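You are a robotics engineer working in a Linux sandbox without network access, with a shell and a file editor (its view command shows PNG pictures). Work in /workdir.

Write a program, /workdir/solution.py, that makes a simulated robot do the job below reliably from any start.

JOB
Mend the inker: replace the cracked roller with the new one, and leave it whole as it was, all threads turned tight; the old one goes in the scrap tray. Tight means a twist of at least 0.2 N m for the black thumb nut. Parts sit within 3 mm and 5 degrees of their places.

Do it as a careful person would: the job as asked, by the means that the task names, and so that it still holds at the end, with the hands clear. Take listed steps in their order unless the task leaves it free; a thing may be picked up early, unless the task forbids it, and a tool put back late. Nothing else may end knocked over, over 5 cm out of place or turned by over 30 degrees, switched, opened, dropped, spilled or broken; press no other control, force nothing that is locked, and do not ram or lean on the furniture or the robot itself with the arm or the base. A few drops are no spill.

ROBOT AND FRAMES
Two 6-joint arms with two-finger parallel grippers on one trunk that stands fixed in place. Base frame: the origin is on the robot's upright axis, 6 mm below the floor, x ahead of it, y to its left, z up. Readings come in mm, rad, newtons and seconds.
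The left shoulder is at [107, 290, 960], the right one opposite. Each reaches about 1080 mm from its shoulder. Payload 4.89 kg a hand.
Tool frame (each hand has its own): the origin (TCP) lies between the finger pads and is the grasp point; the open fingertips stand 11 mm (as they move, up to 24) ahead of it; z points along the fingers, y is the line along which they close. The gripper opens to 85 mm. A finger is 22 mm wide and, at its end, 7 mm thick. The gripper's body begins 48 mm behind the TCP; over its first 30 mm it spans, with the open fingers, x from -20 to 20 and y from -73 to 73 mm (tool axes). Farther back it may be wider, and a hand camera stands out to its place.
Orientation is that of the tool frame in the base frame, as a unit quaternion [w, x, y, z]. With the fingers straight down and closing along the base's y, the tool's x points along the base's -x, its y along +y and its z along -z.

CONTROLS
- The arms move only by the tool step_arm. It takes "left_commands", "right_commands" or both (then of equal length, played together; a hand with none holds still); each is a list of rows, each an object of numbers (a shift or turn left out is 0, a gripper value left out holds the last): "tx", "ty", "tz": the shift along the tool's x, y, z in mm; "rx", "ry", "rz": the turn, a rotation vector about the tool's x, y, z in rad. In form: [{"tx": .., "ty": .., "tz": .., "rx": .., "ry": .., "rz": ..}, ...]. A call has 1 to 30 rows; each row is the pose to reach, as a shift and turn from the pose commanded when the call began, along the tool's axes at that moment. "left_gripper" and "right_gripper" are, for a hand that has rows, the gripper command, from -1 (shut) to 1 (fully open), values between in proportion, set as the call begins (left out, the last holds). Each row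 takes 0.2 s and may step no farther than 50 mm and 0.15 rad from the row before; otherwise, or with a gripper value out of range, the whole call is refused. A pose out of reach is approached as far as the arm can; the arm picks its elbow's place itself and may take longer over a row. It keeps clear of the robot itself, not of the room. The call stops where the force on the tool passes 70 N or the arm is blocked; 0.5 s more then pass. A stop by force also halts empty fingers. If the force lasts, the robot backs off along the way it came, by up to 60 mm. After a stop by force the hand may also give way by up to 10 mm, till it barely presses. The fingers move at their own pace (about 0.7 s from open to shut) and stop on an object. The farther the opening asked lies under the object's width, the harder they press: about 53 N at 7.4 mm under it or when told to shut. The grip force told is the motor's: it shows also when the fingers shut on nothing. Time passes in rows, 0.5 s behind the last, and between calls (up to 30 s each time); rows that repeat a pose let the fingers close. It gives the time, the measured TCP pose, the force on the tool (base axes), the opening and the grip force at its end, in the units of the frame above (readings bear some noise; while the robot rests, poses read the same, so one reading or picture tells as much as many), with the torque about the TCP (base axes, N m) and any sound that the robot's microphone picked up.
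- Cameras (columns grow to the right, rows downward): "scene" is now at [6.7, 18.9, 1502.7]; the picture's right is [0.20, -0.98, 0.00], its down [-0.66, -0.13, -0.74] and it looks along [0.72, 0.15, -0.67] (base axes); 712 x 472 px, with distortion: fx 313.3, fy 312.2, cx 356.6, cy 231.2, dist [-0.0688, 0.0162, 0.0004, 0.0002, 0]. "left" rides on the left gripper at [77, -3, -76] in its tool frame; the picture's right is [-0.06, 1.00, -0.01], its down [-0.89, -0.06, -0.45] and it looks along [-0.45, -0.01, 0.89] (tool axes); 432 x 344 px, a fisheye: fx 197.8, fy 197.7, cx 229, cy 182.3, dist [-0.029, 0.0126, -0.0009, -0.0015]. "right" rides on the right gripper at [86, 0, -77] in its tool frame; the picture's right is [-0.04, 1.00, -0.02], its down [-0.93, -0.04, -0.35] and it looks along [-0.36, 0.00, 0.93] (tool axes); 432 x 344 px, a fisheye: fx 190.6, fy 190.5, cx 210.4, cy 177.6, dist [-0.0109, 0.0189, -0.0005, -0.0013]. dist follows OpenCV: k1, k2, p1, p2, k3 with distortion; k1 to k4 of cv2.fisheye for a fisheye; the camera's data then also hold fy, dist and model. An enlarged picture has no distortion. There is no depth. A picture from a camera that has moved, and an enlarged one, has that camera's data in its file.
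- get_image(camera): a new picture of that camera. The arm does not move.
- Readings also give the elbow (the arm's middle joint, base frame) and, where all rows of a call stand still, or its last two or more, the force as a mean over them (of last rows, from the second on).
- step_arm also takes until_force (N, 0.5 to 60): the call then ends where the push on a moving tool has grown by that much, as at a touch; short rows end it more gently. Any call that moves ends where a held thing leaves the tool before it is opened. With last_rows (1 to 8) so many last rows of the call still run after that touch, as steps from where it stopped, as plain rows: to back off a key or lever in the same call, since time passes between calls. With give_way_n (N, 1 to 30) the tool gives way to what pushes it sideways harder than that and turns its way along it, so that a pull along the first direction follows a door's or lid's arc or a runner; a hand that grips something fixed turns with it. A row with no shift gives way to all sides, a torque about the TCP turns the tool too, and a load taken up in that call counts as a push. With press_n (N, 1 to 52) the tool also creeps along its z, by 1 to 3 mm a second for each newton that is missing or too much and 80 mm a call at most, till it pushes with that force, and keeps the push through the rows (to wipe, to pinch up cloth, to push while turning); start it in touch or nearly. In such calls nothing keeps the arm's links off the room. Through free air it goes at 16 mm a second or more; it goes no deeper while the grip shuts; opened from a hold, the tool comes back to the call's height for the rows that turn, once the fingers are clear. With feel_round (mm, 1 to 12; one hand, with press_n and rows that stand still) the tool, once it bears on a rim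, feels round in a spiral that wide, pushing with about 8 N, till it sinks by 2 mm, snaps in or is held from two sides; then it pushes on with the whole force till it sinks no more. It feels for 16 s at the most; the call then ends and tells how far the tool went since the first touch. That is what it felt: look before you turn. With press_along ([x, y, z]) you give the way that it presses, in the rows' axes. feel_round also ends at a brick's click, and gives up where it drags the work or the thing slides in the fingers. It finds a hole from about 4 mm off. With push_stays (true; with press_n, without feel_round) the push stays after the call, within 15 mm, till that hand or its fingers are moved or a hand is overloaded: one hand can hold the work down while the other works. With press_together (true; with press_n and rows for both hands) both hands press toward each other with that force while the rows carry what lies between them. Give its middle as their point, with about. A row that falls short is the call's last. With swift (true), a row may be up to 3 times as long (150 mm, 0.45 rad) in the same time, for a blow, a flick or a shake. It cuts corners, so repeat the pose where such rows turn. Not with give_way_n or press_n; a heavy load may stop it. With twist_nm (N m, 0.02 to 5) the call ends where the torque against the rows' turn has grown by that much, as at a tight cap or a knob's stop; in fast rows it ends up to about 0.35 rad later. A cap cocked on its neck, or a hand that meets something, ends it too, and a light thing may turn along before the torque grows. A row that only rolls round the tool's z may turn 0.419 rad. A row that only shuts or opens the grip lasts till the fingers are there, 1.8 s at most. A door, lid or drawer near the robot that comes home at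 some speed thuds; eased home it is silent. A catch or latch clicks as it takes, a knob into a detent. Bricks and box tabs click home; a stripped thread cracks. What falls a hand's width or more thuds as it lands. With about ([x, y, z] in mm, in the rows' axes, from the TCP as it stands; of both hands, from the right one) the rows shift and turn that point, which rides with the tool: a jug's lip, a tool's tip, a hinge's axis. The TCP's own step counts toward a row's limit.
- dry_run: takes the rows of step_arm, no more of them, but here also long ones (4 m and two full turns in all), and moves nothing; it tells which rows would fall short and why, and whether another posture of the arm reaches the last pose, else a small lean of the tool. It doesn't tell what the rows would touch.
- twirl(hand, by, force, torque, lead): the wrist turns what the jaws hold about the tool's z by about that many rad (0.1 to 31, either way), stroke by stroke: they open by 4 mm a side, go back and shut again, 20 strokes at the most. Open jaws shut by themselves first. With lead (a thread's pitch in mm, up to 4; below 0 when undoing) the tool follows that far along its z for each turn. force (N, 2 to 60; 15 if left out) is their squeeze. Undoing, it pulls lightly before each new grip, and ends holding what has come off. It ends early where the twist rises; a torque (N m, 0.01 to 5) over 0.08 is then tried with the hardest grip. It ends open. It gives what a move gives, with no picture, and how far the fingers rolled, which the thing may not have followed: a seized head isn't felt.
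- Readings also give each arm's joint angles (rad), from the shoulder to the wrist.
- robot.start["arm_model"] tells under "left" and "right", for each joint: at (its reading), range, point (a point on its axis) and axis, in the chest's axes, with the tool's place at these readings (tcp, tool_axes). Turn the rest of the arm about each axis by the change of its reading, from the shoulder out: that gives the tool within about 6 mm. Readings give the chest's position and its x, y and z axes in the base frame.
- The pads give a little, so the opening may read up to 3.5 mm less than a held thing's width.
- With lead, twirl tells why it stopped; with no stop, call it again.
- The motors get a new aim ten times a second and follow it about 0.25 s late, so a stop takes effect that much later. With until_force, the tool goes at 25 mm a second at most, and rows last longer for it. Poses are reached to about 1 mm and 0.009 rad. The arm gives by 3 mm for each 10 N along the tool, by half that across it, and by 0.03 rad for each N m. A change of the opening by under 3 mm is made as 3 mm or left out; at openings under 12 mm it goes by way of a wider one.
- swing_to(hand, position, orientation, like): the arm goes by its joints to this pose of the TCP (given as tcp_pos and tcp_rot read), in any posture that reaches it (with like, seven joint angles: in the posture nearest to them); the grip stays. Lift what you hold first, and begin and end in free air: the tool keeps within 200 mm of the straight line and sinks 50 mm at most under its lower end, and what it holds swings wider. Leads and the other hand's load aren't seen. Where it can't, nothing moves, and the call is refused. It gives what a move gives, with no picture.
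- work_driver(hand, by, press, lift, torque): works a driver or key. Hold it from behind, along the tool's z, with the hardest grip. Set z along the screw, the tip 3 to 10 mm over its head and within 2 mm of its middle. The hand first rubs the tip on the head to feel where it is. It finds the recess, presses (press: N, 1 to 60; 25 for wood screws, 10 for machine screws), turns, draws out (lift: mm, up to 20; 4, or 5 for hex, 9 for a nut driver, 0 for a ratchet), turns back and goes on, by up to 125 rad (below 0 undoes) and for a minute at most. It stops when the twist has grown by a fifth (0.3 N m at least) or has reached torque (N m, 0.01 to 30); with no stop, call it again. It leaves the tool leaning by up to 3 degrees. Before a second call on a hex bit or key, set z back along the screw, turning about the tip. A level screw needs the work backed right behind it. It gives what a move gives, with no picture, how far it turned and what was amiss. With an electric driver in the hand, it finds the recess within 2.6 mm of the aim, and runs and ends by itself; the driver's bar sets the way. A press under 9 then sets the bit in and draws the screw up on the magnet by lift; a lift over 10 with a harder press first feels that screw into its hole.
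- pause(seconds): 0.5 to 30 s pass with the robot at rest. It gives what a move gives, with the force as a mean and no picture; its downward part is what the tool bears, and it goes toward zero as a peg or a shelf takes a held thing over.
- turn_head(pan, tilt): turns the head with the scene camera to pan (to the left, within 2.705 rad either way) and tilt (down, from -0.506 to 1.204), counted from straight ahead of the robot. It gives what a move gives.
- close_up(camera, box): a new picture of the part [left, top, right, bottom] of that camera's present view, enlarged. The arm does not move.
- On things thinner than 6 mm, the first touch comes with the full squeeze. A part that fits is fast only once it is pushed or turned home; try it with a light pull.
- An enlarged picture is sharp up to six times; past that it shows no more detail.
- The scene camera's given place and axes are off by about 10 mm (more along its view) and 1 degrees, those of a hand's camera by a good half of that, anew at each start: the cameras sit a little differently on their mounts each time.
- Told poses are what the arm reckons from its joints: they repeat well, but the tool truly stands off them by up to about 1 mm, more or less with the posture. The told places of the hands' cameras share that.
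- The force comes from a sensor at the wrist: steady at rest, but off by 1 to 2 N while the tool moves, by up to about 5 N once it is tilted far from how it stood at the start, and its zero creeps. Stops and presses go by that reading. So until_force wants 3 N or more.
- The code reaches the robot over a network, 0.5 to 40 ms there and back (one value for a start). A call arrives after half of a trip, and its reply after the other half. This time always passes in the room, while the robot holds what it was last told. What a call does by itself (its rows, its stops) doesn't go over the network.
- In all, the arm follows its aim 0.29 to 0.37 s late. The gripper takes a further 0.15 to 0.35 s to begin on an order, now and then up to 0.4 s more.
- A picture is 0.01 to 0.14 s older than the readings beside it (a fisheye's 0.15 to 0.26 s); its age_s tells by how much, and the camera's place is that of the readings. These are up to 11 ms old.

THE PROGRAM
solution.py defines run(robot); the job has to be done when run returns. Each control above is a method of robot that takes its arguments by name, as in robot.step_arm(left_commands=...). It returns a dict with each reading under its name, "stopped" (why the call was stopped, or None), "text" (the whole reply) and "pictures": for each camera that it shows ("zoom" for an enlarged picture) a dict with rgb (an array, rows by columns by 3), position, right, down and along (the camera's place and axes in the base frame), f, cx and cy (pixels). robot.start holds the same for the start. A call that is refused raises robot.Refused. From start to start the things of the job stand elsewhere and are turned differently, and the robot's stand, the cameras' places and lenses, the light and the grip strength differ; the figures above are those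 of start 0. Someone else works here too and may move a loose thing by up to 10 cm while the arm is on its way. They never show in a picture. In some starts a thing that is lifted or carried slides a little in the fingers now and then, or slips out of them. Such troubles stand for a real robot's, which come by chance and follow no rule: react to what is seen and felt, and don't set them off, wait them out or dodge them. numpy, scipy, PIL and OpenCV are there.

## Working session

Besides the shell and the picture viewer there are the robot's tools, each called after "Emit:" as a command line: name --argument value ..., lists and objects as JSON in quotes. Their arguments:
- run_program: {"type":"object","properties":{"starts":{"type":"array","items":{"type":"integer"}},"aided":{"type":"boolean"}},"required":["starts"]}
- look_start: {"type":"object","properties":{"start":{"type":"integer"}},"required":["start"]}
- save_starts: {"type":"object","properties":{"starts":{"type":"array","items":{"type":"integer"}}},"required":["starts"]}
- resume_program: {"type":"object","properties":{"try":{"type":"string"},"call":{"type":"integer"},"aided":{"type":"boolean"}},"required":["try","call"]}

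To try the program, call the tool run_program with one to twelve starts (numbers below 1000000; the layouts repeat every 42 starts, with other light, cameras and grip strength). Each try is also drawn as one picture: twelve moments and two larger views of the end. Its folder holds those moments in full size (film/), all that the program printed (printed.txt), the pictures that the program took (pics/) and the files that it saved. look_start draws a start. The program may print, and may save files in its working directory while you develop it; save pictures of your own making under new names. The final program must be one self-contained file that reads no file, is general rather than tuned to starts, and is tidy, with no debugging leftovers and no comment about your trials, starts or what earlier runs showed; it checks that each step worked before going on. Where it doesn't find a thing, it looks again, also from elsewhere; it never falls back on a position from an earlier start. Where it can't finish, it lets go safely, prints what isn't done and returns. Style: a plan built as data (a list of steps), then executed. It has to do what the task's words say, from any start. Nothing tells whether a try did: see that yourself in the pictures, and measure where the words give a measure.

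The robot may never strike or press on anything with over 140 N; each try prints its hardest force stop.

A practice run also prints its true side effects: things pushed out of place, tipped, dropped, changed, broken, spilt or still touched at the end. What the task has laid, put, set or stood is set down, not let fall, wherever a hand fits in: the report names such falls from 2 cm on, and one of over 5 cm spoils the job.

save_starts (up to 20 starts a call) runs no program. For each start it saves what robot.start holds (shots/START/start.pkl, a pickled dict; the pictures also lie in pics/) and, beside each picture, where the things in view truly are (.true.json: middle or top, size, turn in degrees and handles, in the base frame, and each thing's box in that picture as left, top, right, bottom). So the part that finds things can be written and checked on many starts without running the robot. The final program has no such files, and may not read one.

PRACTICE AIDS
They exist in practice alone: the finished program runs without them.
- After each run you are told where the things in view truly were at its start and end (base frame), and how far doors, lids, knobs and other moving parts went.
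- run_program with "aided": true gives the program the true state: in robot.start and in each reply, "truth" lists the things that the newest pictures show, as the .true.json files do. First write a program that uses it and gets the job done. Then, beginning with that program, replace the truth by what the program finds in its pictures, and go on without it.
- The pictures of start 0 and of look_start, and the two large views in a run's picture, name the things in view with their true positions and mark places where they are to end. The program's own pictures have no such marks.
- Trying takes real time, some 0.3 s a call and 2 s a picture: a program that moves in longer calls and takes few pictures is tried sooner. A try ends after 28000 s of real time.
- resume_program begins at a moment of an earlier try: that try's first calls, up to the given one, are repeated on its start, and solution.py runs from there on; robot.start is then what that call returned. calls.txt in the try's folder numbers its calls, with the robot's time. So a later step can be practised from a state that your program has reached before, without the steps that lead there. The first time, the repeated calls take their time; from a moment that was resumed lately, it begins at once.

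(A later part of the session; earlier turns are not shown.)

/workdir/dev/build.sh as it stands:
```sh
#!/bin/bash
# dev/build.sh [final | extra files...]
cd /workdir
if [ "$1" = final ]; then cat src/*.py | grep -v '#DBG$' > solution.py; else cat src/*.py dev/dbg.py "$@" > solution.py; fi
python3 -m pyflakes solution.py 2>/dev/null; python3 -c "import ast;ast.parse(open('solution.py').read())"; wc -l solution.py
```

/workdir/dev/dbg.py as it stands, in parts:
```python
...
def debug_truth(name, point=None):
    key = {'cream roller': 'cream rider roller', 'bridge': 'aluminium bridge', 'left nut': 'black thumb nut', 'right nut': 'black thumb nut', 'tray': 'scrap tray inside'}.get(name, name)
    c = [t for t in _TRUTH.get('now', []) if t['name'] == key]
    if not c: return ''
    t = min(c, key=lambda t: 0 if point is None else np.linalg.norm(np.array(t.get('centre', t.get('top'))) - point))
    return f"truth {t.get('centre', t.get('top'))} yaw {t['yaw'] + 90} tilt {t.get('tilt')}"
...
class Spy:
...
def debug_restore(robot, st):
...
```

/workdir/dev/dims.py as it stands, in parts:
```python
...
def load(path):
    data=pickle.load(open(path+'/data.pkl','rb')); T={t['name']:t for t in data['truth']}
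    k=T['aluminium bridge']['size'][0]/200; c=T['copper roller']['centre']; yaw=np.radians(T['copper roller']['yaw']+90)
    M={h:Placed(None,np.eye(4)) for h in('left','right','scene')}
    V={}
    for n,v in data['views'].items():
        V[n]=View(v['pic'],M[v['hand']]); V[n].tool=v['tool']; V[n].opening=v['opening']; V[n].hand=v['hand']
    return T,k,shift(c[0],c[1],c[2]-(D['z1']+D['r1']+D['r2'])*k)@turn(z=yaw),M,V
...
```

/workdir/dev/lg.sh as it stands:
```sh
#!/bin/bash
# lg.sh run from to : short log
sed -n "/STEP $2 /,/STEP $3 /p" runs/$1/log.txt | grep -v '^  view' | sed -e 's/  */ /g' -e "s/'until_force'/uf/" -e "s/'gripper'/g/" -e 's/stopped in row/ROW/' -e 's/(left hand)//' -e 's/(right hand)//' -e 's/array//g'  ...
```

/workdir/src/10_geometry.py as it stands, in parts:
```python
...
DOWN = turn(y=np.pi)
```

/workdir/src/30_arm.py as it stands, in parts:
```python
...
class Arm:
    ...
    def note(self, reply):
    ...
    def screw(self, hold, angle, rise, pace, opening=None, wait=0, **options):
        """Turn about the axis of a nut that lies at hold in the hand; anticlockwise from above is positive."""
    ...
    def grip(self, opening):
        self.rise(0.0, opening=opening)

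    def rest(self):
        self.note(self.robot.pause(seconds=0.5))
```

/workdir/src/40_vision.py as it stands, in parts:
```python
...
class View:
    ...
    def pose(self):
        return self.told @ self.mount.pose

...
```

```bash
cd /workdir && W=230 dev/lg.sh 013_start0 10 99 | head -120
```

```text
STEP 10 left nut inker calls 272 wall 475 cpu 21
 choice 0.92 ('left', ([-0. , 0. , 18.9, 0. , -0. , 0. ]), ([ 0., 0., -30.]))
 route [5961.95 5962.35 3656. 0.85]
 #273 515.6 l 18 {g: -0.02} [642.5 214.5 823.3] err [-0.54 0.2 0.37] 0.002 F [ 0. -0.3 1. ] M [0.07 0. 0.01] w 41.6 0.1 
 confirm left nut 0.75 [-0. -0.39 -0.06 0. 0. 0. ] [643.12 213.92 753.12] truth [643.0, 215.0, 753.0] yaw 178.0 tilt 0
 #276 519.8 l 10 {uf: 6} [642.3 214.7 772.5] err [-0.82 0.78 0.47] 0.002 F [0.1 0.3 0.9] M [-0.04 0. 0.01] w 41.6 0.0 
 #277 521.3 l 1 {g: -1.0} [642.3 214.7 772.5] err [-0.82 0.78 0.47] 0.002 F [0. 0. 1.5] M [-0.02 0.03 0.01] w 25.6 52.8 
 #278 523.0 l 5 {uf: 25} [641.3 214.5 790.4] err [-1.24 0.04 0.04] 0.001 F [-0.5 -0.6 0.5] M [ 0.08 -0.07 -0.03] w 25.6 52.9 
 route [5961.93 5962.33 1191.61 0.84]
 #279 526.3 l 13 {} [752.8 277.5 977.2] err [-0.51 0.1 -0.51] 0.006 F [-0.5 0.2 0.6] M [ 0. -0.09 0.01] w 25.6 52.7 
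 in hand left nut 0.8 [ 1.73 0.04 -0.89 0.04 0.23 0. ] [754.49 277.36 957.61] truth [753.0, 279.0, 958.0] yaw 192.0 tilt 0
 holder (0.6961228875143085, 213) [ 0.01 -0.75 0.31 0. 0. 0.13]
 #282 528.9 l 4 {} [750.9 277.5 957.6] err [-0.57 0.81 -0.3 ] 0.009 F [ 0.1 -0.3 0.1] M [ 0.04 0. -0.01] w 25.6 53.1 
 line up 0.8333974751373603
 #283 530.0 l 2 {} [751.2 276.1 956.8] err [-0.61 -0.11 0.3 ] 0.004 F [-0.2 0.3 0.5] M [-0.04 -0.04 0.01] w 25.6 52.5 
 line up 0.6789583042378808
 #284 531.0 l 2 {} [752. 277. 955.1] err [ 0.03 0.43 -0. ] 0.005 F [0.3 0.2 0.3] M [-0.03 0.03 0. ] w 25.6 52.7 
 line up 0.6445645115813932
 #285 532.0 l 2 {} [751.2 276.8 954. ] err [-0.45 0.41 0.3 ] 0.006 F [ 0. -0.4 0.7] M [ 0.07 -0.02 0. ] w 25.6 52.9 
 #286 534.7 l 17 {uf: 6} [752.1 276.6 944.5] err [0. 0. 0.] 0.0 F [ 0.4 -0.2 2.1] M [ 0.04 -0.03 0.02] w 25.6 52.5 ROW 11 : TOUCH; the commanded pose now lies on the row's line, as far along as the tool got 
 lowered True [ 0.63 -0.09 4.55]
 #287 535.5 l 1 {} [752.1 276.6 944.5] err [0. 0. 1.] 0.003 F [2.8 0.9 3.6] M [-0.07 -0.05 0.02] w 25.6 52.4 
 #288 537.8 l 8 {'twist_nm': 0.15} [753.9 276.8 943.9] err [1.8 0.2 0.86] 0.008 F [9.3 0. 1.5] M [ 0.07 -0.11 0.02] w 25.6 52.9 
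 #289 542.8 l 18 {g: -0.16} [751.1 276.7 942.1] err [-1.01 0.1 0.14] 0.011 F [ 0. -0.1 0.8] M [ 0.03 -0.01 0. ] w 35.6 0.0 
 #290 544.2 l 1 {g: -0.44} [751.3 277.2 942.2] err [-0.81 0.6 0.24] 0.011 F [-0.2 0.1 0.6] M [ 0.04 -0.06 0. ] w 25.6 15.8 
 #291 545.1 l 1 {} [751.3 277.2 942.2] err [-0.81 0.6 1.24] 0.011 F [-0.2 0.2 2.8] M [ 0.03 -0.03 -0.01] w 25.6 15.7 
 #292 549.2 l 15 {'twist_nm': 0.15} [751.5 276.4 940.7] err [-0.61 -0.19 0.65] 0.002 F [ 0.7 -1.6 2.9] M [0.05 0.02 0. ] w 25.6 16.0 
 #293 553.6 l 18 {g: -0.16} [751.4 276.5 941.9] err [-0.7 -0.1 -0.06] 0.01 F [-0.5 -0.2 0.8] M [ 0.04 -0.11 -0.02] w 36.0 0.0 
 #294 555.5 l 1 {g: -0.44} [751.5 277. 942. ] err [-0.6 0.4 0.04] 0.01 F [-0.2 -0.2 0.8] M [ 0.07 -0.08 -0.02] w 25.6 16.0 
 #295 556.3 l 1 {} [751.5 277. 942. ] err [-0.6 0.4 1.04] 0.01 F [-0.5 -0.2 3.5] M [ 0.06 -0.06 -0.03] w 25.6 15.6 
 #296 560.9 l 15 {'twist_nm': 0.15} [751.4 276.3 940.6] err [-0.71 -0.3 0.55] 0.003 F [ 0.6 -2. 3. ] M [ 0.01 -0.08 -0.04] w 25.6 15.5 
 #297 565.5 l 18 {g: -0.16} [751.5 276.3 941.7] err [-0.6 -0.3 -0.26] 0.01 F [-0.2 -0.3 0.5] M [ 0.07 -0.04 0. ] w 36.0 0.1 
 #298 567.6 l 1 {g: -0.44} [751.7 276.8 941.7] err [-0.4 0.2 -0.26] 0.01 F [-0.2 0.1 0.6] M [ 0.05 -0.05 0. ] w 25.6 16.0 
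 #299 568.4 l 1 {} [751.7 276.8 941.7] err [-0.4 0.2 0.74] 0.009 F [-0.2 0.2 2.7] M [ 0.03 -0.02 -0.01] w 25.6 16.0 
 #300 573.0 l 15 {'twist_nm': 0.15} [751.6 276.3 940.4] err [-0.5 -0.3 0.35] 0.003 F [ 1.8 -2.4 2.8] M [0.01 0.01 0. ] w 25.6 15.6 
 #301 577.7 l 18 {g: -0.16} [751.4 276.8 941.1] err [-0.69 0.2 -0.86] 0.009 F [ 0.1 -0.3 0.4] M [ 0.04 0.01 -0.01] w 36.0 0.1 
 #302 579.1 l 1 {g: -0.44} [751.8 277. 942.5] err [-0.29 0.4 0.54] 0.01 F [0.1 0.3 2.8] M [ 0.03 -0.02 -0.03] w 25.6 15.8 
 #303 579.9 l 1 {} [751.7 277. 942.5] err [-0.39 0.4 1.54] 0.007 F [-0.3 0.3 4.8] M [ 0.05 0.02 -0.01] w 25.6 15.6 
 #304 583.5 l 15 {'twist_nm': 0.15} [751.7 276.2 941.2] err [-0.4 -0.4 1.15] 0.009 F [-0.2 -1.6 5. ] M [ 0.04 -0.06 0. ] w 25.6 15.3 
 #305 588.6 l 18 {g: -0.16} [751.4 276.3 941.5] err [-0.69 -0.31 -0.46] 0.009 F [-0.4 -0.8 0.1] M [ 0.14 -0.06 0. ] w 36.0 0.1 
 #306 590.0 l 1 {g: -0.44} [751.7 276.8 941.5] err [-0.39 0.19 -0.46] 0.011 F [ 0.2 -0.4 0.4] M [0.12 0. 0.01] w 25.6 15.4 
 #307 590.8 l 1 {} [751.7 276.8 941.5] err [-0.39 0.19 0.54] 0.009 F [ 0.1 -0.4 2.7] M [0.1 0.02 0.01] w 25.6 15.9 
 #308 594.5 l 15 {'twist_nm': 0.15} [751.9 276.3 940.5] err [-0.19 -0.3 0.45] 0.007 F [ 4.2 -0.5 2. ] M [-0.11 -0.01 0.02] w 25.6 15.6 
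 #309 599.5 l 18 {g: -0.16} [751. 276.5 941.6] err [-1.08 -0.11 -0.36] 0.01 F [ 0.3 -0.4 1.2] M [0.09 0.05 0. ] w 36.0 0.0 
 #310 601.4 l 1 {g: -0.44} [751.2 277. 941.4] err [-0.88 0.39 -0.56] 0.01 F [ 0. -0.1 0.5] M [ 0.06 -0.01 0. ] w 25.6 15.7 
 #311 602.2 l 1 {} [751.2 277. 941.4] err [-0.88 0.39 0.44] 0.01 F [-0.4 -0.3 2.9] M [ 0.09 -0.03 0. ] w 25.6 15.7 
 #312 604.3 l 15 {'twist_nm': 0.15} [751.5 275.9 940.7] err [0. 0. 0.] 0.0 F [-3.5 -2.3 1.3] M [ 0.03 0.13 -0.01] w 26.0 16.8 ROW 8 : the torque grew by the amount asked; the commanded pose is now the measured one 
STEP 11 seated calls 312 wall 570 cpu 22
 #313 606.6 l 4 {g: -0.16} [753.1 276.2 940.5] err [ 1.6 0.3 -0.2] 0.008 F [-0.4 0.2 0.2] M [-0.01 -0.07 0. ] w 36.4 0.1 
 #314 607.8 l 1 {g: -1.0} [753.1 276.6 940.7] err [1.6 0.7 0. ] 0.006 F [-0.4 0.5 0.7] M [ 0.02 -0.07 -0.02] w 26.4 52.3 
 #315 613.4 l 30 {'twist_nm': 0.35} [753. 276.7 940.5] err [0. 0. 0.] 0.0 F [0.6 0. 0.6] M [-0.05 0. -0.16] w 25.6 52.9 ROW 18 : the torque grew by the amount asked; the commanded pose is now the measured one 
 #316 614.6 l 3 {} [753. 276.7 940.5] err [0. 0. 0.] 0.005 F [0.3 0.4 0.7] M [-0.24 0.08 -0.08] w 25.6 52.2 
 #317 615.8 l 1 {g: -0.02} [752.9 276.7 940.5] err [-0.1 0. 0. ] 0.007 F [-0.3 -0.1 0.7] M [ 0.03 -0.06 -0.02] w 41.6 0.0 
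 #318 617.7 l 6 {} [752.4 276.8 991.2] err [-0.52 0.2 -0.15] 0.007 F [-0.1 -0.5 0.4] M [ 0.07 -0.03 -0.03] w 41.6 0.1 
 confirm left nut 0.76 [-0.02 -0.21 -0.4 0. 0. 0. ] [753.3 276.42 919.77] truth [753.0, 278.0, 920.0] yaw 43.0 tilt 0
STEP 12 right nut inker calls 320 wall 587 cpu 22
 choice 0.89 ('left', ([-0. , 0. , 18.9, 0. , -0. , 0. ]), ([ 0., 0., -40.]))
 route [5961.93 5962.33 9.52 0.85]
 #321 622.6 l 14 {g: -0.02} [663. 124.8 822.9] err [ 0.96 -0.83 -0.13] 0.005 F [-0.1 -0.2 0.7] M [ 0.04 -0.03 0. ] w 41.6 0.0 
 confirm right nut 0.81 [ 0.04 0.15 -0.17 0. 0. 0. ] [662.05 125.79 753.11] truth [662.0, 127.0, 753.0] yaw 167.0 tilt 0
 #324 626.8 l 10 {uf: 6} [663. 125. 772.] err [ 0.95 -0.79 -0.01] 0.005 F [-0.1 -0.5 1.1] M [ 0.08 -0.02 0. ] w 41.6 0.0 
 #325 628.9 l 1 {g: -1.0} [662.9 124.9 772. ] err [ 0.85 -0.89 -0.01] 0.005 F [-0.1 -0.7 0.7] M [ 0.08 -0.02 0. ] w 25.6 52.5 
 #326 630.6 l 5 {uf: 25} [664. 124.1 790. ] err [ 1.36 -1.07 -0. ] 0.001 F [-0.1 -0.5 0.1] M [ 0.07 -0.02 -0.02] w 25.6 53.2 
 route [5961.93 5962.33 1160.85 0.84]
 #327 633.9 l 13 {} [788.9 111. 978.1] err [0.86 0.41 0.39] 0.006 F [0.2 0.2 0.5] M [ 0. 0.01 -0.01] w 25.6 52.8 
 in hand right nut 0.78 [-0.36 -0.06 -0.51 -0.02 0.17 -0. ] [788.6 110.97 958.59] truth [788.0, 112.0, 959.0] yaw 182.0 tilt 0
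 holder (0.7365100048386222, 178) [-0.35 -0.71 -0.02 0. 0. 0.03]
 #330 636.6 l 4 {} [789.4 109.9 957.2] err [1.2 0.09 0. ] 0.005 F [-0.2 -0.3 0.8] M [ 0.06 -0.03 0. ] w 25.6 52.5 
 line up 1.2789684793236802
 #331 637.6 l 2 {} [788.5 109.8 956.2] err [1.02 0.03 0.4 ] 0.007 F [-0.1 -0.4 0.7] M [ 0.07 -0.02 0.01] w 25.6 53.0 
 line up 0.3789684793237029
 #332 640.3 l 19 {uf: 6} [788.8 109.6 943.9] err [0. 0. 0.] 0.0 F [ 0.6 -0.7 1.2] M [0.02 0.04 0.01] w 25.6 52.8 ROW 11 : TOUCH; the commanded pose now lies on the row's line, as far along as the tool got 
 lowered True [ 0.6 -0.21 4.66]
 #333 641.2 l 1 {} [788.8 109.7 943.9] err [0. 0.1 1. ] 0.002 F [ 1.5 -2.7 2.8] M [-0.01 0.04 0.01] w 25.6 52.1 
 #334 643.4 l 8 {'twist_nm': 0.15} [786.5 109.7 943.4] err [-2.3 0.1 0.96] 0.01 F [-5.5 -0.7 3.5] M [0.07 0.19 0.02] w 25.6 53.3 
 #335 648.9 l 18 {g: -0.16} [788.6 110.1 941.1] err [-0.21 0.5 -0.14] 0.004 F [-0.3 0.1 0.3] M [-0.01 -0.06 0. ] w 35.6 0.1 
 #336 650.1 l 1 {g: -0.44} [788.3 109.7 941.2] err [-0.51 0.1 -0.04] 0.004 F [-0.3 -0.5 0.3] M [ 0.05 -0.05 0. ] w 25.6 15.7 
 #337 650.9 l 1 {} [788.2 109.7 941.2] err [-0.61 0.1 0.96] 0.004 F [-0.1 0.1 2.7] M [ 0.02 -0.01 -0.01] w 25.6 15.5 
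 #338 654.5 l 15 {'twist_nm': 0.15} [788.4 109.9 940.1] err [-0.41 0.31 0.78] 0.001 F [-0.2 -0.7 4. ] M [ 0.02 -0.07 0.02] w 25.6 16.0 
 #339 659.2 l 18 {g: -0.16} [788.7 110. 941.5] err [-0.1 0.4 0.26] 0.005 F [ 0.3 -0.2 0.7] M [0.04 0.03 0. ] w 35.6 0.1 
 #340 661.2 l 1 {g: -0.44} [788.4 109.7 941.6] err [-0.4 0.1 0.36] 0.004 F [ 1.5 -3.2 0.8] M [0.06 0.01 0.01] w 25.6 15.8 
 #341 662.0 l 1 {} [788.4 109.7 941.6] err [-0.4 0.1 1.36] 0.004 F [ 1.3 -2.9 2.6] M [0.01 0.04 0. ] w 25.6 15.8 
 #342 665.8 l 15 {'twist_nm': 0.15} [788.6 109.7 940.4] err [-0.21 0.1 1.08] 0.005 F [-0.2 -0.2 3.4] M [ 0.05 -0.05 -0.02] w 25.6 15.7 
 #343 670.4 l 18 {g: -0.16} [788.7 110. 941.8] err [-0.1 0.4 0.56] 0.005 F [ 0.2 -0.1 0.6] M [ 0.03 0. -0.02] w 36.0 0.1 
 #344 671.8 l 1 {g: -0.44} [788.5 109.7 941.9] err [-0.3 0.1 0.66] 0.003 F [ 0.2 -0.1 3.1] M [ 0.02 0.01 -0.01] w 25.6 15.7 
 #345 672.6 l 1 {} [788.5 109.7 941.9] err [-0.3 0.1 1.66] 0.003 F [-0.2 -0.1 5.2] M [ 0.05 0.01 -0.01] w 25.6 16.2 
 #346 676.6 l 15 {'twist_nm': 0.15} [788.1 109.9 940.8] err [-0.7 0.3 1.48] 0.004 F [ 0.2 -0.2 3.7] M [-0.01 0. 0.02] w 25.6 15.8 
 #347 681.5 l 18 {g: -0.16} [788.6 110. 941.3] err [-0.19 0.4 0.06] 0.003 F [-0.2 -0.1 0.5] M [ 0.04 -0.05 -0.01] w 36.0 0.0 
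 #348 683.5 l 1 {g: -0.44} [788.3 109.5 941.3] err [-0.49 -0.1 0.06] 0.003 F [ 1.1 -2.9 0.3] M [ 0. -0.04 -0.01] w 25.6 15.7 
 #349 684.3 l 1 {} [788.3 109.5 941.3] err [-0.49 -0.1 1.06] 0.003 F [ 0.7 -2.5 2.1] M [-0.03 -0.06 0. ] w 25.6 15.9 
 #350 688.0 l 15 {'twist_nm': 0.15} [788.3 109.8 940.7] err [-0.5 0.2 1.38] 0.005 F [ 0.4 -0.7 3. ] M [-0.01 0. 0.02] w 25.6 15.6 
 #351 692.6 l 18 {g: -0.16} [788.9 109.5 941.9] err [ 0.11 -0.11 0.66] 0.002 F [-0.7 0.6 0.8] M [-0.07 -0.1 0. ] w 36.0 0.1 
 #352 693.6 l 1 {g: -0.44} [788.4 109.5 941.6] err [-0.39 -0.11 0.36] 0.002 F [-0.4 -0.1 0.4] M [ 0.02 -0.06 0. ] w 25.6 15.7 
 #353 694.4 l 1 {} [788.4 109.5 941.6] err [-0.39 -0.11 1.36] 0.002 F [-0.4 0.1 3.1] M [ 0.02 -0.05 0. ] w 25.6 15.9 
 #354 698.0 l 15 {'twist_nm': 0.15} [788.3 109.8 940.6] err [-0.49 0.2 1.28] 0.003 F [-0.2 -0.4 3.4] M [ 0.03 -0.04 0.02] w 25.6 15.6 
 #355 702.7 l 18 {g: -0.16} [788.3 109.7 941.7] err [-0.49 0.09 0.46] 0.006 F [-0.2 0.3 1. ] M [-0.02 -0.04 -0.02] w 36.0 0.0 
 #356 704.1 l 1 {g: -0.44} [788.2 109.5 941.8] err [-0.59 -0.11 0.56] 0.002 F [ 0.5 -1.3 1.4] M [-0.03 0.04 -0.02] w 25.6 15.0 
 #357 704.9 l 1 {} [788.2 109.5 941.8] err [-0.59 -0.11 1.56] 0.003 F [ 0. -0.4 3.2] M [ 0. -0.02 -0.02] w 25.6 15.9 
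 #358 707.4 l 15 {'twist_nm': 0.15} [787.1 109.9 940.9] err [0. 0. 0.] 0.0 F [-0.4 -0.5 0.4] M [ 0.11 -0.09 -0.12] w 25.6 16.6 ROW 8 : the torque grew by the amount asked; the commanded pose is now the measured one 
STEP 13 seated calls 358 wall 675 cpu 23
 #359 709.3 l 4 {g: -0.16} [787.1 109.9 941.1] err [0. 0. 0.2] 0.0 F [ 0.2 -0.1 0.8] M [ 0.04 0.02 -0.02] w 36.0 0.0 
 #360 710.5 l 1 {g: -1.0} [787.2 110. 941.1] err [0.1 0.1 0.2] 0.002 F [-0.1 0.7 0.7] M [-0.21 0.02 -0.05] w 26.4 53.1 
 #361 714.4 l 30 {'twist_nm': 0.35} [787.3 110.1 941.1] err [0. 0. 0.] 0.0 F [0.5 0.1 0.5] M [ 0.03 0.06 -0.23] w 25.6 52.5 ROW 9 : the torque grew by the amount asked; the commanded pose is now the measured one 
 #362 715.6 l 3 {} [787.2 110.1 941.1] err [-0.1 0. 0. ] 0.006 F [0. 0.9 0.7] M [-0.19 0.15 0. ] w 25.6 53.1 
 #363 716.8 l 1 {g: -0.02} [787.3 110.1 941.2] err [0. 0. 0.1] 0.01 F [0.3 0.1 0.6] M [0.01 0.04 0. ] w 41.6 0.1 
 #364 718.6 l 6 {} [787.1 110. 992.2] err [-0.3 -0.07 0.25] 0.01 F [ 0.1 -0.8 0.9] M [ 0.13 0.03 -0.02] w 41.6 0.1 
 confirm right nut 0.72 [-0.21 -0. -0.35 0. 0. 0. ] [787.68 109.78 919.48] truth [788.0, 111.0, 920.0] yaw 21.0 tilt 0
```

```bash
cd /workdir && ls runs/013_start0 | grep -v '^[vos][0-9]' ; cat runs/013_start0/printed.txt | tail; sed -n 308,320p runs/013_start0/calls.txt | cut -c1-300; W=230 dev/lg.sh 013_start58 10 99 | grep -A6 -B3 seated
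```

```text
calls.txt
film
film.png
log.txt
map.png
pics
printed.txt
solution.py
308 594.5 s step_arm
309 599.5 s step_arm
310 601.4 s step_arm
311 602.2 s step_arm
312 604.3 s step_arm
313 606.6 s step_arm
314 607.8 s step_arm
315 613.4 s step_arm
316 614.6 s step_arm
317 615.8 s step_arm
318 617.7 s step_arm
319 618.7 s pause
320 618.7 s close_up
 #316 642.6 l 1 {g: -0.44} [780.2 119.6 927.4] err [-0.29 0.43 -0.22] 0.008 F [-0.6 3.5 -0.5] M [-0.07 -0.04 0. ] w 25.7 22.2 
 #317 643.4 l 1 {} [780.2 119.6 927.4] err [-0.29 0.43 0.78] 0.008 F [-1. 3.2 1.5] M [ 0.02 -0.03 0.01] w 25.7 22.7 
 #318 644.5 l 15 {'twist_nm': 0.15} [781.2 120.2 927.4] err [0. 0. 0.] 0.0 F [ 0.1 -0.9 -0.2] M [ 0.01 -0.05 -0.15] w 25.7 14.9 ROW 3 : the torque grew by the amount asked; the commanded pose is now the measured one 
STEP 11 seated calls 318 wall 565 cpu 22
 #319 647.1 l 9 {g: -0.16} [781.3 120.3 927.6] err [0.1 0.1 0.2] 0.009 F [ 0.5 0.5 -0.3] M [-0.06 0.04 -0.01] w 35.1 0.2 
 #320 648.5 l 1 {g: -1.0} [781.1 119. 927.5] err [-0.1 -1.2 0.1] 0.008 F [-0.3 -4.4 0.4] M [ 0.2 0.01 -0.11] w 26.5 80.6 
 #321 649.5 l 30 {'twist_nm': 0.35} [781.1 119. 927.4] err [0. 0. 0.] 0.0 F [-0.4 1.2 0. ] M [-0.14 -0.08 -0.2 ] w 26.5 80.3 ROW 3 : the torque grew by the amount asked; the commanded pose is now the measured one 
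 #322 650.7 l 3 {} [781.1 119.1 927.3] err [ 0. 0.1 -0.1] 0.006 F [-0.8 1.3 -0.4] M [ 0.2 -0.12 -0.04] w 26.5 81.2 
 #323 651.9 l 1 {g: -0.02} [781.1 119. 927.3] err [ 0. 0. -0.1] 0.008 F [ 0. 0.2 -0.2] M [-0.04 0.01 0. ] w 42.1 0.1 
 #324 653.7 l 6 {} [781.1 118.4 978.2] err [-0.01 -0.57 0.01] 0.008 F [ 0.1 0.4 -1. ] M [-0.06 0.01 -0.02] w 42.1 0.0 
--
 #365 745.3 r 1 {g: -0.44} [786.5 -51.2 925. ] err [0.02 0.71 0.47] 0.008 F [-0.3 0.4 2.3] M [-0.05 -0.03 0. ] w 25.7 22.2 
 #366 746.1 r 1 {} [786.5 -51.2 925. ] err [0.02 0.71 1.47] 0.008 F [-0.3 0. 2.4] M [ 0.02 -0.03 0. ] w 25.7 22.3 
 #367 747.2 r 15 {'twist_nm': 0.15} [787.2 -50.1 924.1] err [0. 0. 0.] 0.0 F [0.2 0.5 0.3] M [-0.03 -0.07 -0.22] w 25.7 18.4 ROW 4 : the torque grew by the amount asked; the commanded pose is now the measured one 
STEP 13 seated calls 367 wall 663 cpu 23
 #368 749.9 r 9 {g: -0.16} [786.2 -50.1 925.4] err [-1. 0. 1.3] 0.012 F [-0.8 -0.3 0.6] M [ 0.05 -0.11 0. ] w 35.1 0.0 
 #369 751.3 r 1 {g: -1.0} [787. -52. 924.7] err [-0.2 -1.9 0.6] 0.02 F [ 1.4 -5.6 1.9] M [-0.25 -0.14 0. ] w 25.7 80.6 
 #370 753.5 r 30 {'twist_nm': 0.35} [787.1 -51.7 924.7] err [0. 0. 0.] 0.0 F [-0.8 -0.8 0.8] M [-0.2 -0.11 -0.15] w 25.7 80.7 ROW 5 : the torque grew by the amount asked; the commanded pose is now the measured one 
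 #371 754.8 r 3 {} [787. -51.7 924.6] err [-0.1 0. -0.1] 0.006 F [-1.2 0.5 0.5] M [-0.46 -0.15 0.18] w 25.7 80.6 
 #372 756.0 r 1 {g: -0.02} [787.1 -51.7 924.6] err [ 0. 0. -0.1] 0.008 F [-0.6 -0.3 0.3] M [ 0.04 -0.09 0.01] w 41.3 0.0 
 #373 757.8 r 6 {} [787.3 -51.7 975.2] err [ 0.2 -0.11 -0.29] 0.008 F [-0.3 -0.9 0.7] M [ 0.13 -0.04 0. ] w 41.3 0.1 
```

```bash
cd /workdir && W=230 dev/lg.sh 013_start38 4 99 | tail -32 | cut -c1-400; echo; W=230 dev/lg.sh 013_start34 0 99 | tail -12;  W=200 dev/lg.sh 013_start0 0 1 | head -14
```

```text
STEP 4 copper roller aside calls 256 wall 470 cpu 15
 choice 2.83 ('right', ([ 0. , -2.5 , 10.01, 0.19, 0.19, -1.56]), ([ 0., -12., 0.]))
 route [10.51 9.49 5.77 2.39 1.72]
 #257 533.2 l 30 {} [ 547.1 503.4 1215. ] err [ 2.42 -3.55 8.22] 0.007 F [ 0.5 -0.3 0.2] M [ 0.04 0.06 -0.01] w 44.9 0.1 
 #258 534.8 l 5 {} [ 522.6 596.3 1239.3] err [ 2.6 -3.7 9.3] 0.012 F [ 0.1 -0.5 0.2] M [ 0.05 0. -0.01] w 44.9 0.1 
time: 534.8
left_tcp_pos: [522.6, 596.3, 1239.3]
left_tcp_rot: [-0.003, 0.003, 1.0, 0.004]
left_ft_force: [0.1, -0.5, 0.2]
left_moment: [0.05, 0.0, -0.01]
left_gripper_width: 44.9
left_gripper_force: 0.1
left_joint angles: [-0.634, -0.005, 0.0, 1.328, 1.323, 1.581, -0.637]
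left_elbow: [62.0, 413.0, 1385.1]
right_tcp_pos: [520.0, -600.2, 1229.9]
right_tcp_rot: [0.001, -0.003, 1.0, 0.001]
right_ft_force: [0.6, -0.5, 0.4]
right_moment: [0.07, 0.08, 0.02]
right_gripper_width: 85.2
right_gripper_force: 0.0
right_joint angles: [-0.649, -0.016, 0.0, 1.361, 1.346, 1.569, -0.653]
right_elbow: [59.0, -410.0, 1385.0]
left joints allow a turn about the tool's z of: [2.269, -3.665]
chest position: [-0.0, -0.0, 960.1]
chest axes: [[1.0, 0.0, 0.0], [0.0, 1.0, 0.0001], [0.0, -0.0001, 1.0]]
head pan, tilt: [0.147, 0.75]

 #77 141.1 r 14 {} [808. -4.2 947.9] err [ 0.26 0.12 -1.45] 0.001 F [-0.3 0.4 0.1] M [-0.07 0.02 -0.01] w 29.6 78.8 
 #78 142.4 r 3 {} [808. -4.2 948. ] err [ 0.26 0.12 -4.35] 0.003 F [-1.4 0. -5.2] M [-0.06 -0.02 0.02] w 29.6 78.8 
 pull 0.10000000000002274 [-1.4 0. -5.2]
 #79 143.3 r 1 {} [808. -4.2 948. ] err [ 0.26 0.12 -1.35] 0.003 F [-1.3 0. -1.4] M [-0.08 0.03 0.01] w 29.6 78.6 
 #80 147.8 r 17 {g: -0.08} [807.4 -3.7 949.2] err [-0.34 0.62 -0.15] 0.003 F [ 1. 1.2 -0.3] M [-0.19 0.13 -0.02] w 38.8 0.1 
 #81 149.4 r 1 {g: -1.0} [807.9 -4.1 949.3] err [ 0.16 0.22 -0.05] 0.004 F [ 2.4 -0.8 0.4] M [-0.21 0.07 -0.03] w 29.6 78.6 
 #82 152.9 r 14 {} [807.6 -4.3 949.8] err [-0.14 0.02 -0.44] 0.005 F [ 0.6 0.5 -0.4] M [-0.07 0.06 0.02] w 29.6 78.6 
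 #83 154.2 r 3 {} [807.7 -4.2 952.7] err [-0.04 0.12 -0.54] 0.005 F [ 0.5 0.5 -1.2] M [-0.09 0.07 0. ] w 29.6 78.7 
 pull 2.900000000000091 [ 0.5 0.5 -1.2]
 #84 155.9 r 4 {uf: 25} [807.7 -4.1 974.3] err [-0.01 0.14 -0.81] 0.001 F [ 0.6 0.4 -0.9] M [-0.08 0.09 -0.01] w 29.6 79.1 
 route [5962.15 5962.51 5962.7 3.22 2.23 2.03 2.25]
 #85 162.9 r 30 {} [686.9 -37.3 851.5] err [0. 0. 0.] 0.0 F [0.6 0.9 0.5] M [-0.14 0.07 -0.03] w 0.0 42.7 ROW 30 : the held thing left the tool; the commanded pose is now the measured one ['heard: thud']
STEP 0 left nut aside calls 46 wall 51 cpu 9
 choice 0.94 ('left', ([-0. , 0. , 18.9, 0. , -0. , 0. ]), ([ 0., 0., -15.]))
 route [0.01]
 #47 69.1 l 16 {g: -0.02} [753.5 277.5 989. ] err [ 0.19 0.1 -0.6 ] 0.004 F [0.3 0.2 0.5] M [-0.03 0.04 0.01] w 41.6 0.2 
 confirm left nut 0.73 [-0.07 -0.75 -0.26 0. 0. 0. ] [753.39 276.65 919.59] truth [753.0, 278.0, 920.0] yaw 12.0 tilt 0
 #50 73.3 l 10 {uf: 6} [753.9 277.3 938.5] err [0.51 0.65 0.01] 0.002 F [ 0. -0.4 0.8] M [0.06 0. 0.01] w 41.6 0.0 
 #51 74.7 l 1 {g: -1.0} [753.9 276.7 938.7] err [0.51 0.05 0.21] 0.001 F [ 0.5 -4. 0.6] M [ 0.12 0.06 -0.1 ] w 25.6 53.1 
 #52 77.1 l 8 {} [752.6 276.8 939. ] err [-0.79 0.15 0.05] 0.007 F [-2.9 -0.5 0.8] M [ 0.03 0.1 -0.01] w 25.6 52.5 
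 #53 78.3 l 3 {} [752.7 276.7 939. ] err [-0.69 0.05 -2.95] 0.008 F [-2.2 -0.1 -5.6] M [0.07 0.03 0.01] w 25.6 52.5 
 pull 0.0 [-2.2 -0.1 -5.6]
 #54 79.1 l 1 {} [752.7 276.7 939. ] err [-0.69 0.05 0.05] 0.008 F [-3.4 -0.3 0.9] M [0.05 0.1 0.01] w 25.6 53.0 
 #55 83.7 l 18 {g: -0.16} [753.6 276.6 939.1] err [ 0.21 -0.05 0.15] 0.004 F [ 0.3 -0.3 0.1] M [0.04 0.04 0.01] w 35.6 0.1 
 #56 85.2 l 1 {g: -1.0} [753.7 276.7 939.1] err [0.31 0.05 0.15] 0.004 F [ 0.1 -0.2 0.2] M [ 0.08 0.02 -0.01] w 25.6 53.0 
 #57 88.8 l 15 {} [753.7 276.4 940. ] err [ 0.31 -0.25 0.13] 0.003 F [ 0.3 -0.6 1. ] M [ 0.01 0.07 -0.03] w 25.6 53.1 
```

```bash
cd /workdir && cat > dev/x_torque.py <<'EOF'

def run(robot):
    robot = Spy(robot)
    st = _pickle.load(open('/workdir/runs/013_start0/s11.pkl', 'rb'))
    b = debug_restore(robot, st)
    arm = b.arms['left']
    hold = np.eye(4) @ DOWN
    arm.screw(hold, 1.5, 0.0, 0.41, 36, wait=3)
    arm.grip(0)
    a0 = arm.reply['left_joint angles'][6]
    def show(tag):
        m = [arm.moment[2]]
        for _ in range(2):
            arm.rest(); m.append(arm.moment[2])
        print(tag, round(arm.reply['left_joint angles'][6] - a0, 3), m, arm.opening, [l for l in arm.reply['text'].split('\n') if 'heard' in l])
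    for i in range(24):
        arm.screw(hold, -0.06, 0.0, 0.04)
        print([l for l in arm.reply['text'].split('\n') if 'heard' in l], end='')
        show(i)
    arm.grip(36); arm.grip(0)
    for i in range(12):
        arm.screw(hold, 0.06, 0.0, 0.04)
        show('back')
    arm.grip(40)
EOF
dev/build.sh dev/x_torque.py
```

```text
1462 solution.py
```

Emit:
resume_program --try "013_start0" --call 312 --aided true

```text
start 0: the program ran to its end; ended at 723 s after 113 calls; force stops 0; side effects: the hand isn't clear of iu nut0; picture: runs/014_start0/film.png
truly, at the start (base frame, mm): cream rider roller middle [770.0, 194.0, 885.0], turned -78.0 degrees; copper roller middle [770.0, 194.0, 855.0], turned -78.0 degrees; new roller middle [819.0, -101.0, 780.0], turned -79.0 degrees; aluminium bridge middle [770.0, 194.0, 903.0], turned -78.0 degrees; black thumb nut middle [753.0, 278.0, 920.0], turned -78.0 degrees; black thumb nut middle [788.0, 111.0, 920.0], turned -78.0 degrees; cracked roller middle [770.0, 194.0, 817.0], turned -78.0 degrees; scrap tray inside top [738.0, 490.0, 750.0], turned -60.0 degrees
truly, at the end (base frame, mm): cream rider roller middle [771.0, 194.0, 885.0], turned -78.0 degrees; copper roller middle [770.0, 194.0, 854.0], turned -78.0 degrees; new roller middle [771.0, 195.0, 817.0], turned -78.0 degrees; aluminium bridge middle [770.0, 195.0, 903.0], turned -78.0 degrees; black thumb nut middle [753.0, 278.0, 920.0], turned -37.0 degrees; black thumb nut middle [662.0, 127.0, 753.0], turned 77.0 degrees; cracked roller middle [732.0, 495.0, 771.0], turned -60.0 degrees; scrap tray inside top [738.0, 490.0, 750.0], turned -60.0 degrees; spray bottle middle [950.0, 229.0, 881.0], turned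 130.0 degrees; scrap tray middle [738.0, 490.0, 766.0], turned -60.0 degrees
3)] 25.6 []
[]3 -0.24 [np.float64(0.12), np.float64(0.01), np.float64(-0.01)] 25.6 []
[]4 -0.298 [np.float64(0.1), np.float64(0.11), np.float64(0.03)] 25.6 []
[]5 -0.363 [np.float64(0.23), np.float64(0.07), np.float64(0.04)] 25.6 []
[]6 -0.417 [np.float64(0.26), np.float64(0.12), np.float64(0.06)] 25.6 []
[]7 -0.48 [np.float64(0.33), np.float64(0.13), np.float64(0.1)] 25.6 []
[]8 -0.539 [np.float64(0.41), np.float64(0.21), np.float64(0.13)] 25.6 []
[]9 -0.593 [np.float64(0.46), np.float64(0.23), np.float64(0.14)] 25.6 []
[]10 -0.658 [np.float64(0.51), np.float64(0.26), np.float64(0.2)] 26.0 []
[]11 -0.715 [np.float64(0.56), np.float64(0.23), np.float64(0.24)] 26.0 []
[]12 -0.774 [np.float64(0.2), np.float64(0.14), np.float64(0.13)] 26.0 []
[]13 -0.837 [np.float64(0.36), np.float64(0.17), np.float64(0.14)] 26.4 []
[]14 -0.897 [np.float64(0.32), np.float64(0.11), np.float64(0.14)] 26.4 []
[]15 -0.963 [np.float64(0.26), np.float64(0.15), np.float64(0.03)] 26.4 []
[]16 -1.021 [np.float64(0.15), np.float64(-0.07), np.float64(-0.01)] 26.4 []
[]17 -1.082 [np.float64(0.08), np.float64(-0.02), np.float64(-0.16)] 26.0 []
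[]18 -1.144 [np.float64(0.02), np.float64(-0.02), np.float64(-0.05)] 25.6 []
[]19 -1.2 [np.float64(0.35), np.float64(0.17), np.float64(0.18)] 25.6 []
[]20 -1.258 [np.float64(0.45), np.float64(0.33), np.float64(0.3)] 26.0 []
[]21 -1.312 [np.float64(0.38), np.float64(0.25), np.float64(0.1)] 26.0 []
[]22 -1.377 [np.float64(0.44), np.float64(0.19), np.float64(0.07)] 26.4 []
[]23 -1.439 [np.float64(0.32), np.float64(0.26), np.float64(0.17)] 26.4 []
back -1.378 [np.float64(-0.19), np.float64(0.03), np.float64(0.0)] 26.4 []
back -1.317 [np.float64(-0.1), np.float64(0.0), np.float64(0.15)] 26.0 []
back -1.261 [np.float64(-0.11), np.float64(0.04), np.float64(0.05)] 25.6 []
back -1.207 [np.float64(-0.29), np.float64(-0.08), np.float64(-0.04)] 25.6 []
back -1.146 [np.float64(-0.5), np.float64(-0.15), np.float64(-0.2)] 25.6 []
back -1.087 [np.float64(-0.52), np.float64(-0.24), np.float64(-0.16)] 26.0 []
back -1.029 [np.float64(-0.42), np.float64(-0.28), np.float64(-0.08)] 26.0 []
back -0.972 [np.float64(-0.39), np.float64(-0.25), np.float64(-0.18)] 26.0 []
back -0.909 [np.float64(-0.35), np.float64(-0.24), np.float64(-0.13)] 26.0 []
back -0.851 [np.float64(-0.28), np.float64(-0.19), np.float64(-0.11)] 26.0 []
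back -0.79 [np.float64(-0.18), np.float64(-0.1), np.float64(-0.08)] 26.0 []
back -0.724 [np.float64(-0.15), np.float64(-0.12), np.float64(-0.12)] 26.0 []
```

```bash
cd /workdir && cat > dev/x_torque.py <<'EOF'

def run(robot):
    robot = Spy(robot)
    st = _pickle.load(open('/workdir/runs/013_start0/s11.pkl', 'rb'))
    b = debug_restore(robot, st)
    arm = b.arms['left']
    hold = np.eye(4) @ DOWN
    def yaw():
        robot.get_image(camera='scene')
        return debug_truth('left nut', arm.pose[:3, 3])[26:36]
    print(yaw())
    arm.screw(hold, 1.5, 0.0, 0.41, 36, wait=3)
    print(yaw())
    arm.grip(0)
    a0 = arm.reply['left_joint angles'][6]
    def show(tag):
        print(tag, round(arm.reply['left_joint angles'][6] - a0, 2), float(arm.moment[2]), arm.opening, yaw(), *[l for l in arm.reply['text'].split('\n') if 'heard' in l], end='; ')
    show('')
    for i in range(14):
        arm.screw(hold, -0.06, 0.0, 0.04)
        show('')
    arm.grip(36); show('open')
    r = robot.twirl(hand='left', by=1.0, force=30, torque=0.4, lead=1.0)
    print('\n', [l for l in r['text'].split('\n') if not l.startswith(('left', 'right', 'chest'))], yaw())
    r = robot.twirl(hand='left', by=1.0, force=30, torque=1.0, lead=1.0)
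    print('\n', [l for l in r['text'].split('\n') if not l.startswith(('left', 'right', 'chest'))], yaw())
    arm.note(r); arm.aim = arm.pose
    arm.grip(0)
    for i in range(12):
        arm.screw(hold, 0.06, 0.0, 0.04)
        show('b')
    arm.grip(40)
EOF
dev/build.sh dev/x_torque.py
```

```text
1470 solution.py
```

Emit:
resume_program --try "013_start0" --call 312 --aided true

```text
start 0: the program ran to its end; ended at 663 s after 65 calls; force stops 0; side effects: the hand isn't clear of iu nut0; iu nut0 was turned back after it was tightened; picture: runs/015_start0/film.png
truly, at the start (base frame, mm): cream rider roller middle [770.0, 194.0, 885.0], turned -78.0 degrees; copper roller middle [770.0, 194.0, 855.0], turned -78.0 degrees; new roller middle [819.0, -101.0, 780.0], turned -79.0 degrees; aluminium bridge middle [770.0, 194.0, 903.0], turned -78.0 degrees; black thumb nut middle [753.0, 278.0, 920.0], turned -78.0 degrees; black thumb nut middle [788.0, 111.0, 920.0], turned -78.0 degrees; cracked roller middle [770.0, 194.0, 817.0], turned -78.0 degrees; scrap tray inside top [738.0, 490.0, 750.0], turned -60.0 degrees
truly, at the end (base frame, mm): cream rider roller middle [771.0, 194.0, 885.0], turned -78.0 degrees; copper roller middle [770.0, 194.0, 854.0], turned -78.0 degrees; new roller middle [771.0, 195.0, 817.0], turned -78.0 degrees; aluminium bridge middle [770.0, 195.0, 903.0], turned -78.0 degrees; black thumb nut middle [753.0, 278.0, 920.0], turned -22.0 degrees; black thumb nut middle [662.0, 127.0, 753.0], turned 77.0 degrees; cracked roller middle [732.0, 495.0, 771.0], turned -60.0 degrees; scrap tray inside top [738.0, 490.0, 750.0], turned -60.0 degrees; spray bottle middle [950.0, 229.0, 881.0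], turned 130.0 degrees; scrap tray middle [738.0, 490.0, 766.0], turned -60.0 degrees
] yaw 66.0
] yaw 66.0
 0.0 -0.01 25.6 ] yaw 66.0;  -0.06 0.02 25.6 ] yaw 63.0;  -0.12 0.02 25.6 ] yaw 59.0;  -0.18 0.07 25.6 ] yaw 56.0;  -0.24 0.06 25.6 ] yaw 53.0;  -0.29 0.13 25.6 ] yaw 50.0;  -0.35 0.19 25.6 ] yaw 47.0;  -0.42 0.27 25.6 ] yaw 44.0;  -0.47 0.32 25.6 ] yaw 42.0;  -0.53 0.37 25.6 ] yaw 39.0;  -0.59 0.43 25.6 ] yaw 37.0;  -0.65 0.45 26.0 ] yaw 34.0;  -0.71 0.41 26.0 ] yaw 32.0;  -0.77 0.37 26.4 ] yaw 32.0;  -0.83 0.31 26.4 ] yaw 31.0; open -0.84 -0.02 36.0 ] yaw 31.0; 
 ['time: 638.9', 'head pan, tilt: [0.237, 0.749]', 'fingers rolled: 0.332', 'strokes: 2', 'stopped: the twist at the wrist rose to the torque asked for'] ] yaw 31.0

 ['time: 647.4', 'head pan, tilt: [0.237, 0.749]', 'fingers rolled: 0.995', 'strokes: 1'] ] yaw 30.0
b -2.17 -0.46 25.6 ] yaw 31.0; b -2.11 -0.44 26.0 ] yaw 33.0; b -2.05 -0.32 26.0 ] yaw 37.0; b -1.99 -0.33 26.0 ] yaw 40.0; b -1.93 -0.22 26.0 ] yaw 43.0; b -1.86 -0.22 26.0 ] yaw 47.0; b -1.8 -0.12 26.0 ] yaw 51.0; b -1.74 -0.09 26.0 ] yaw 54.0; b -1.68 -0.05 26.0 ] yaw 58.0; b -1.61 -0.03 26.0 ] yaw 62.0; b -1.56 -0.03 26.0 ] yaw 65.0; b -1.5 -0.03 26.0 ] yaw 68.0;
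```

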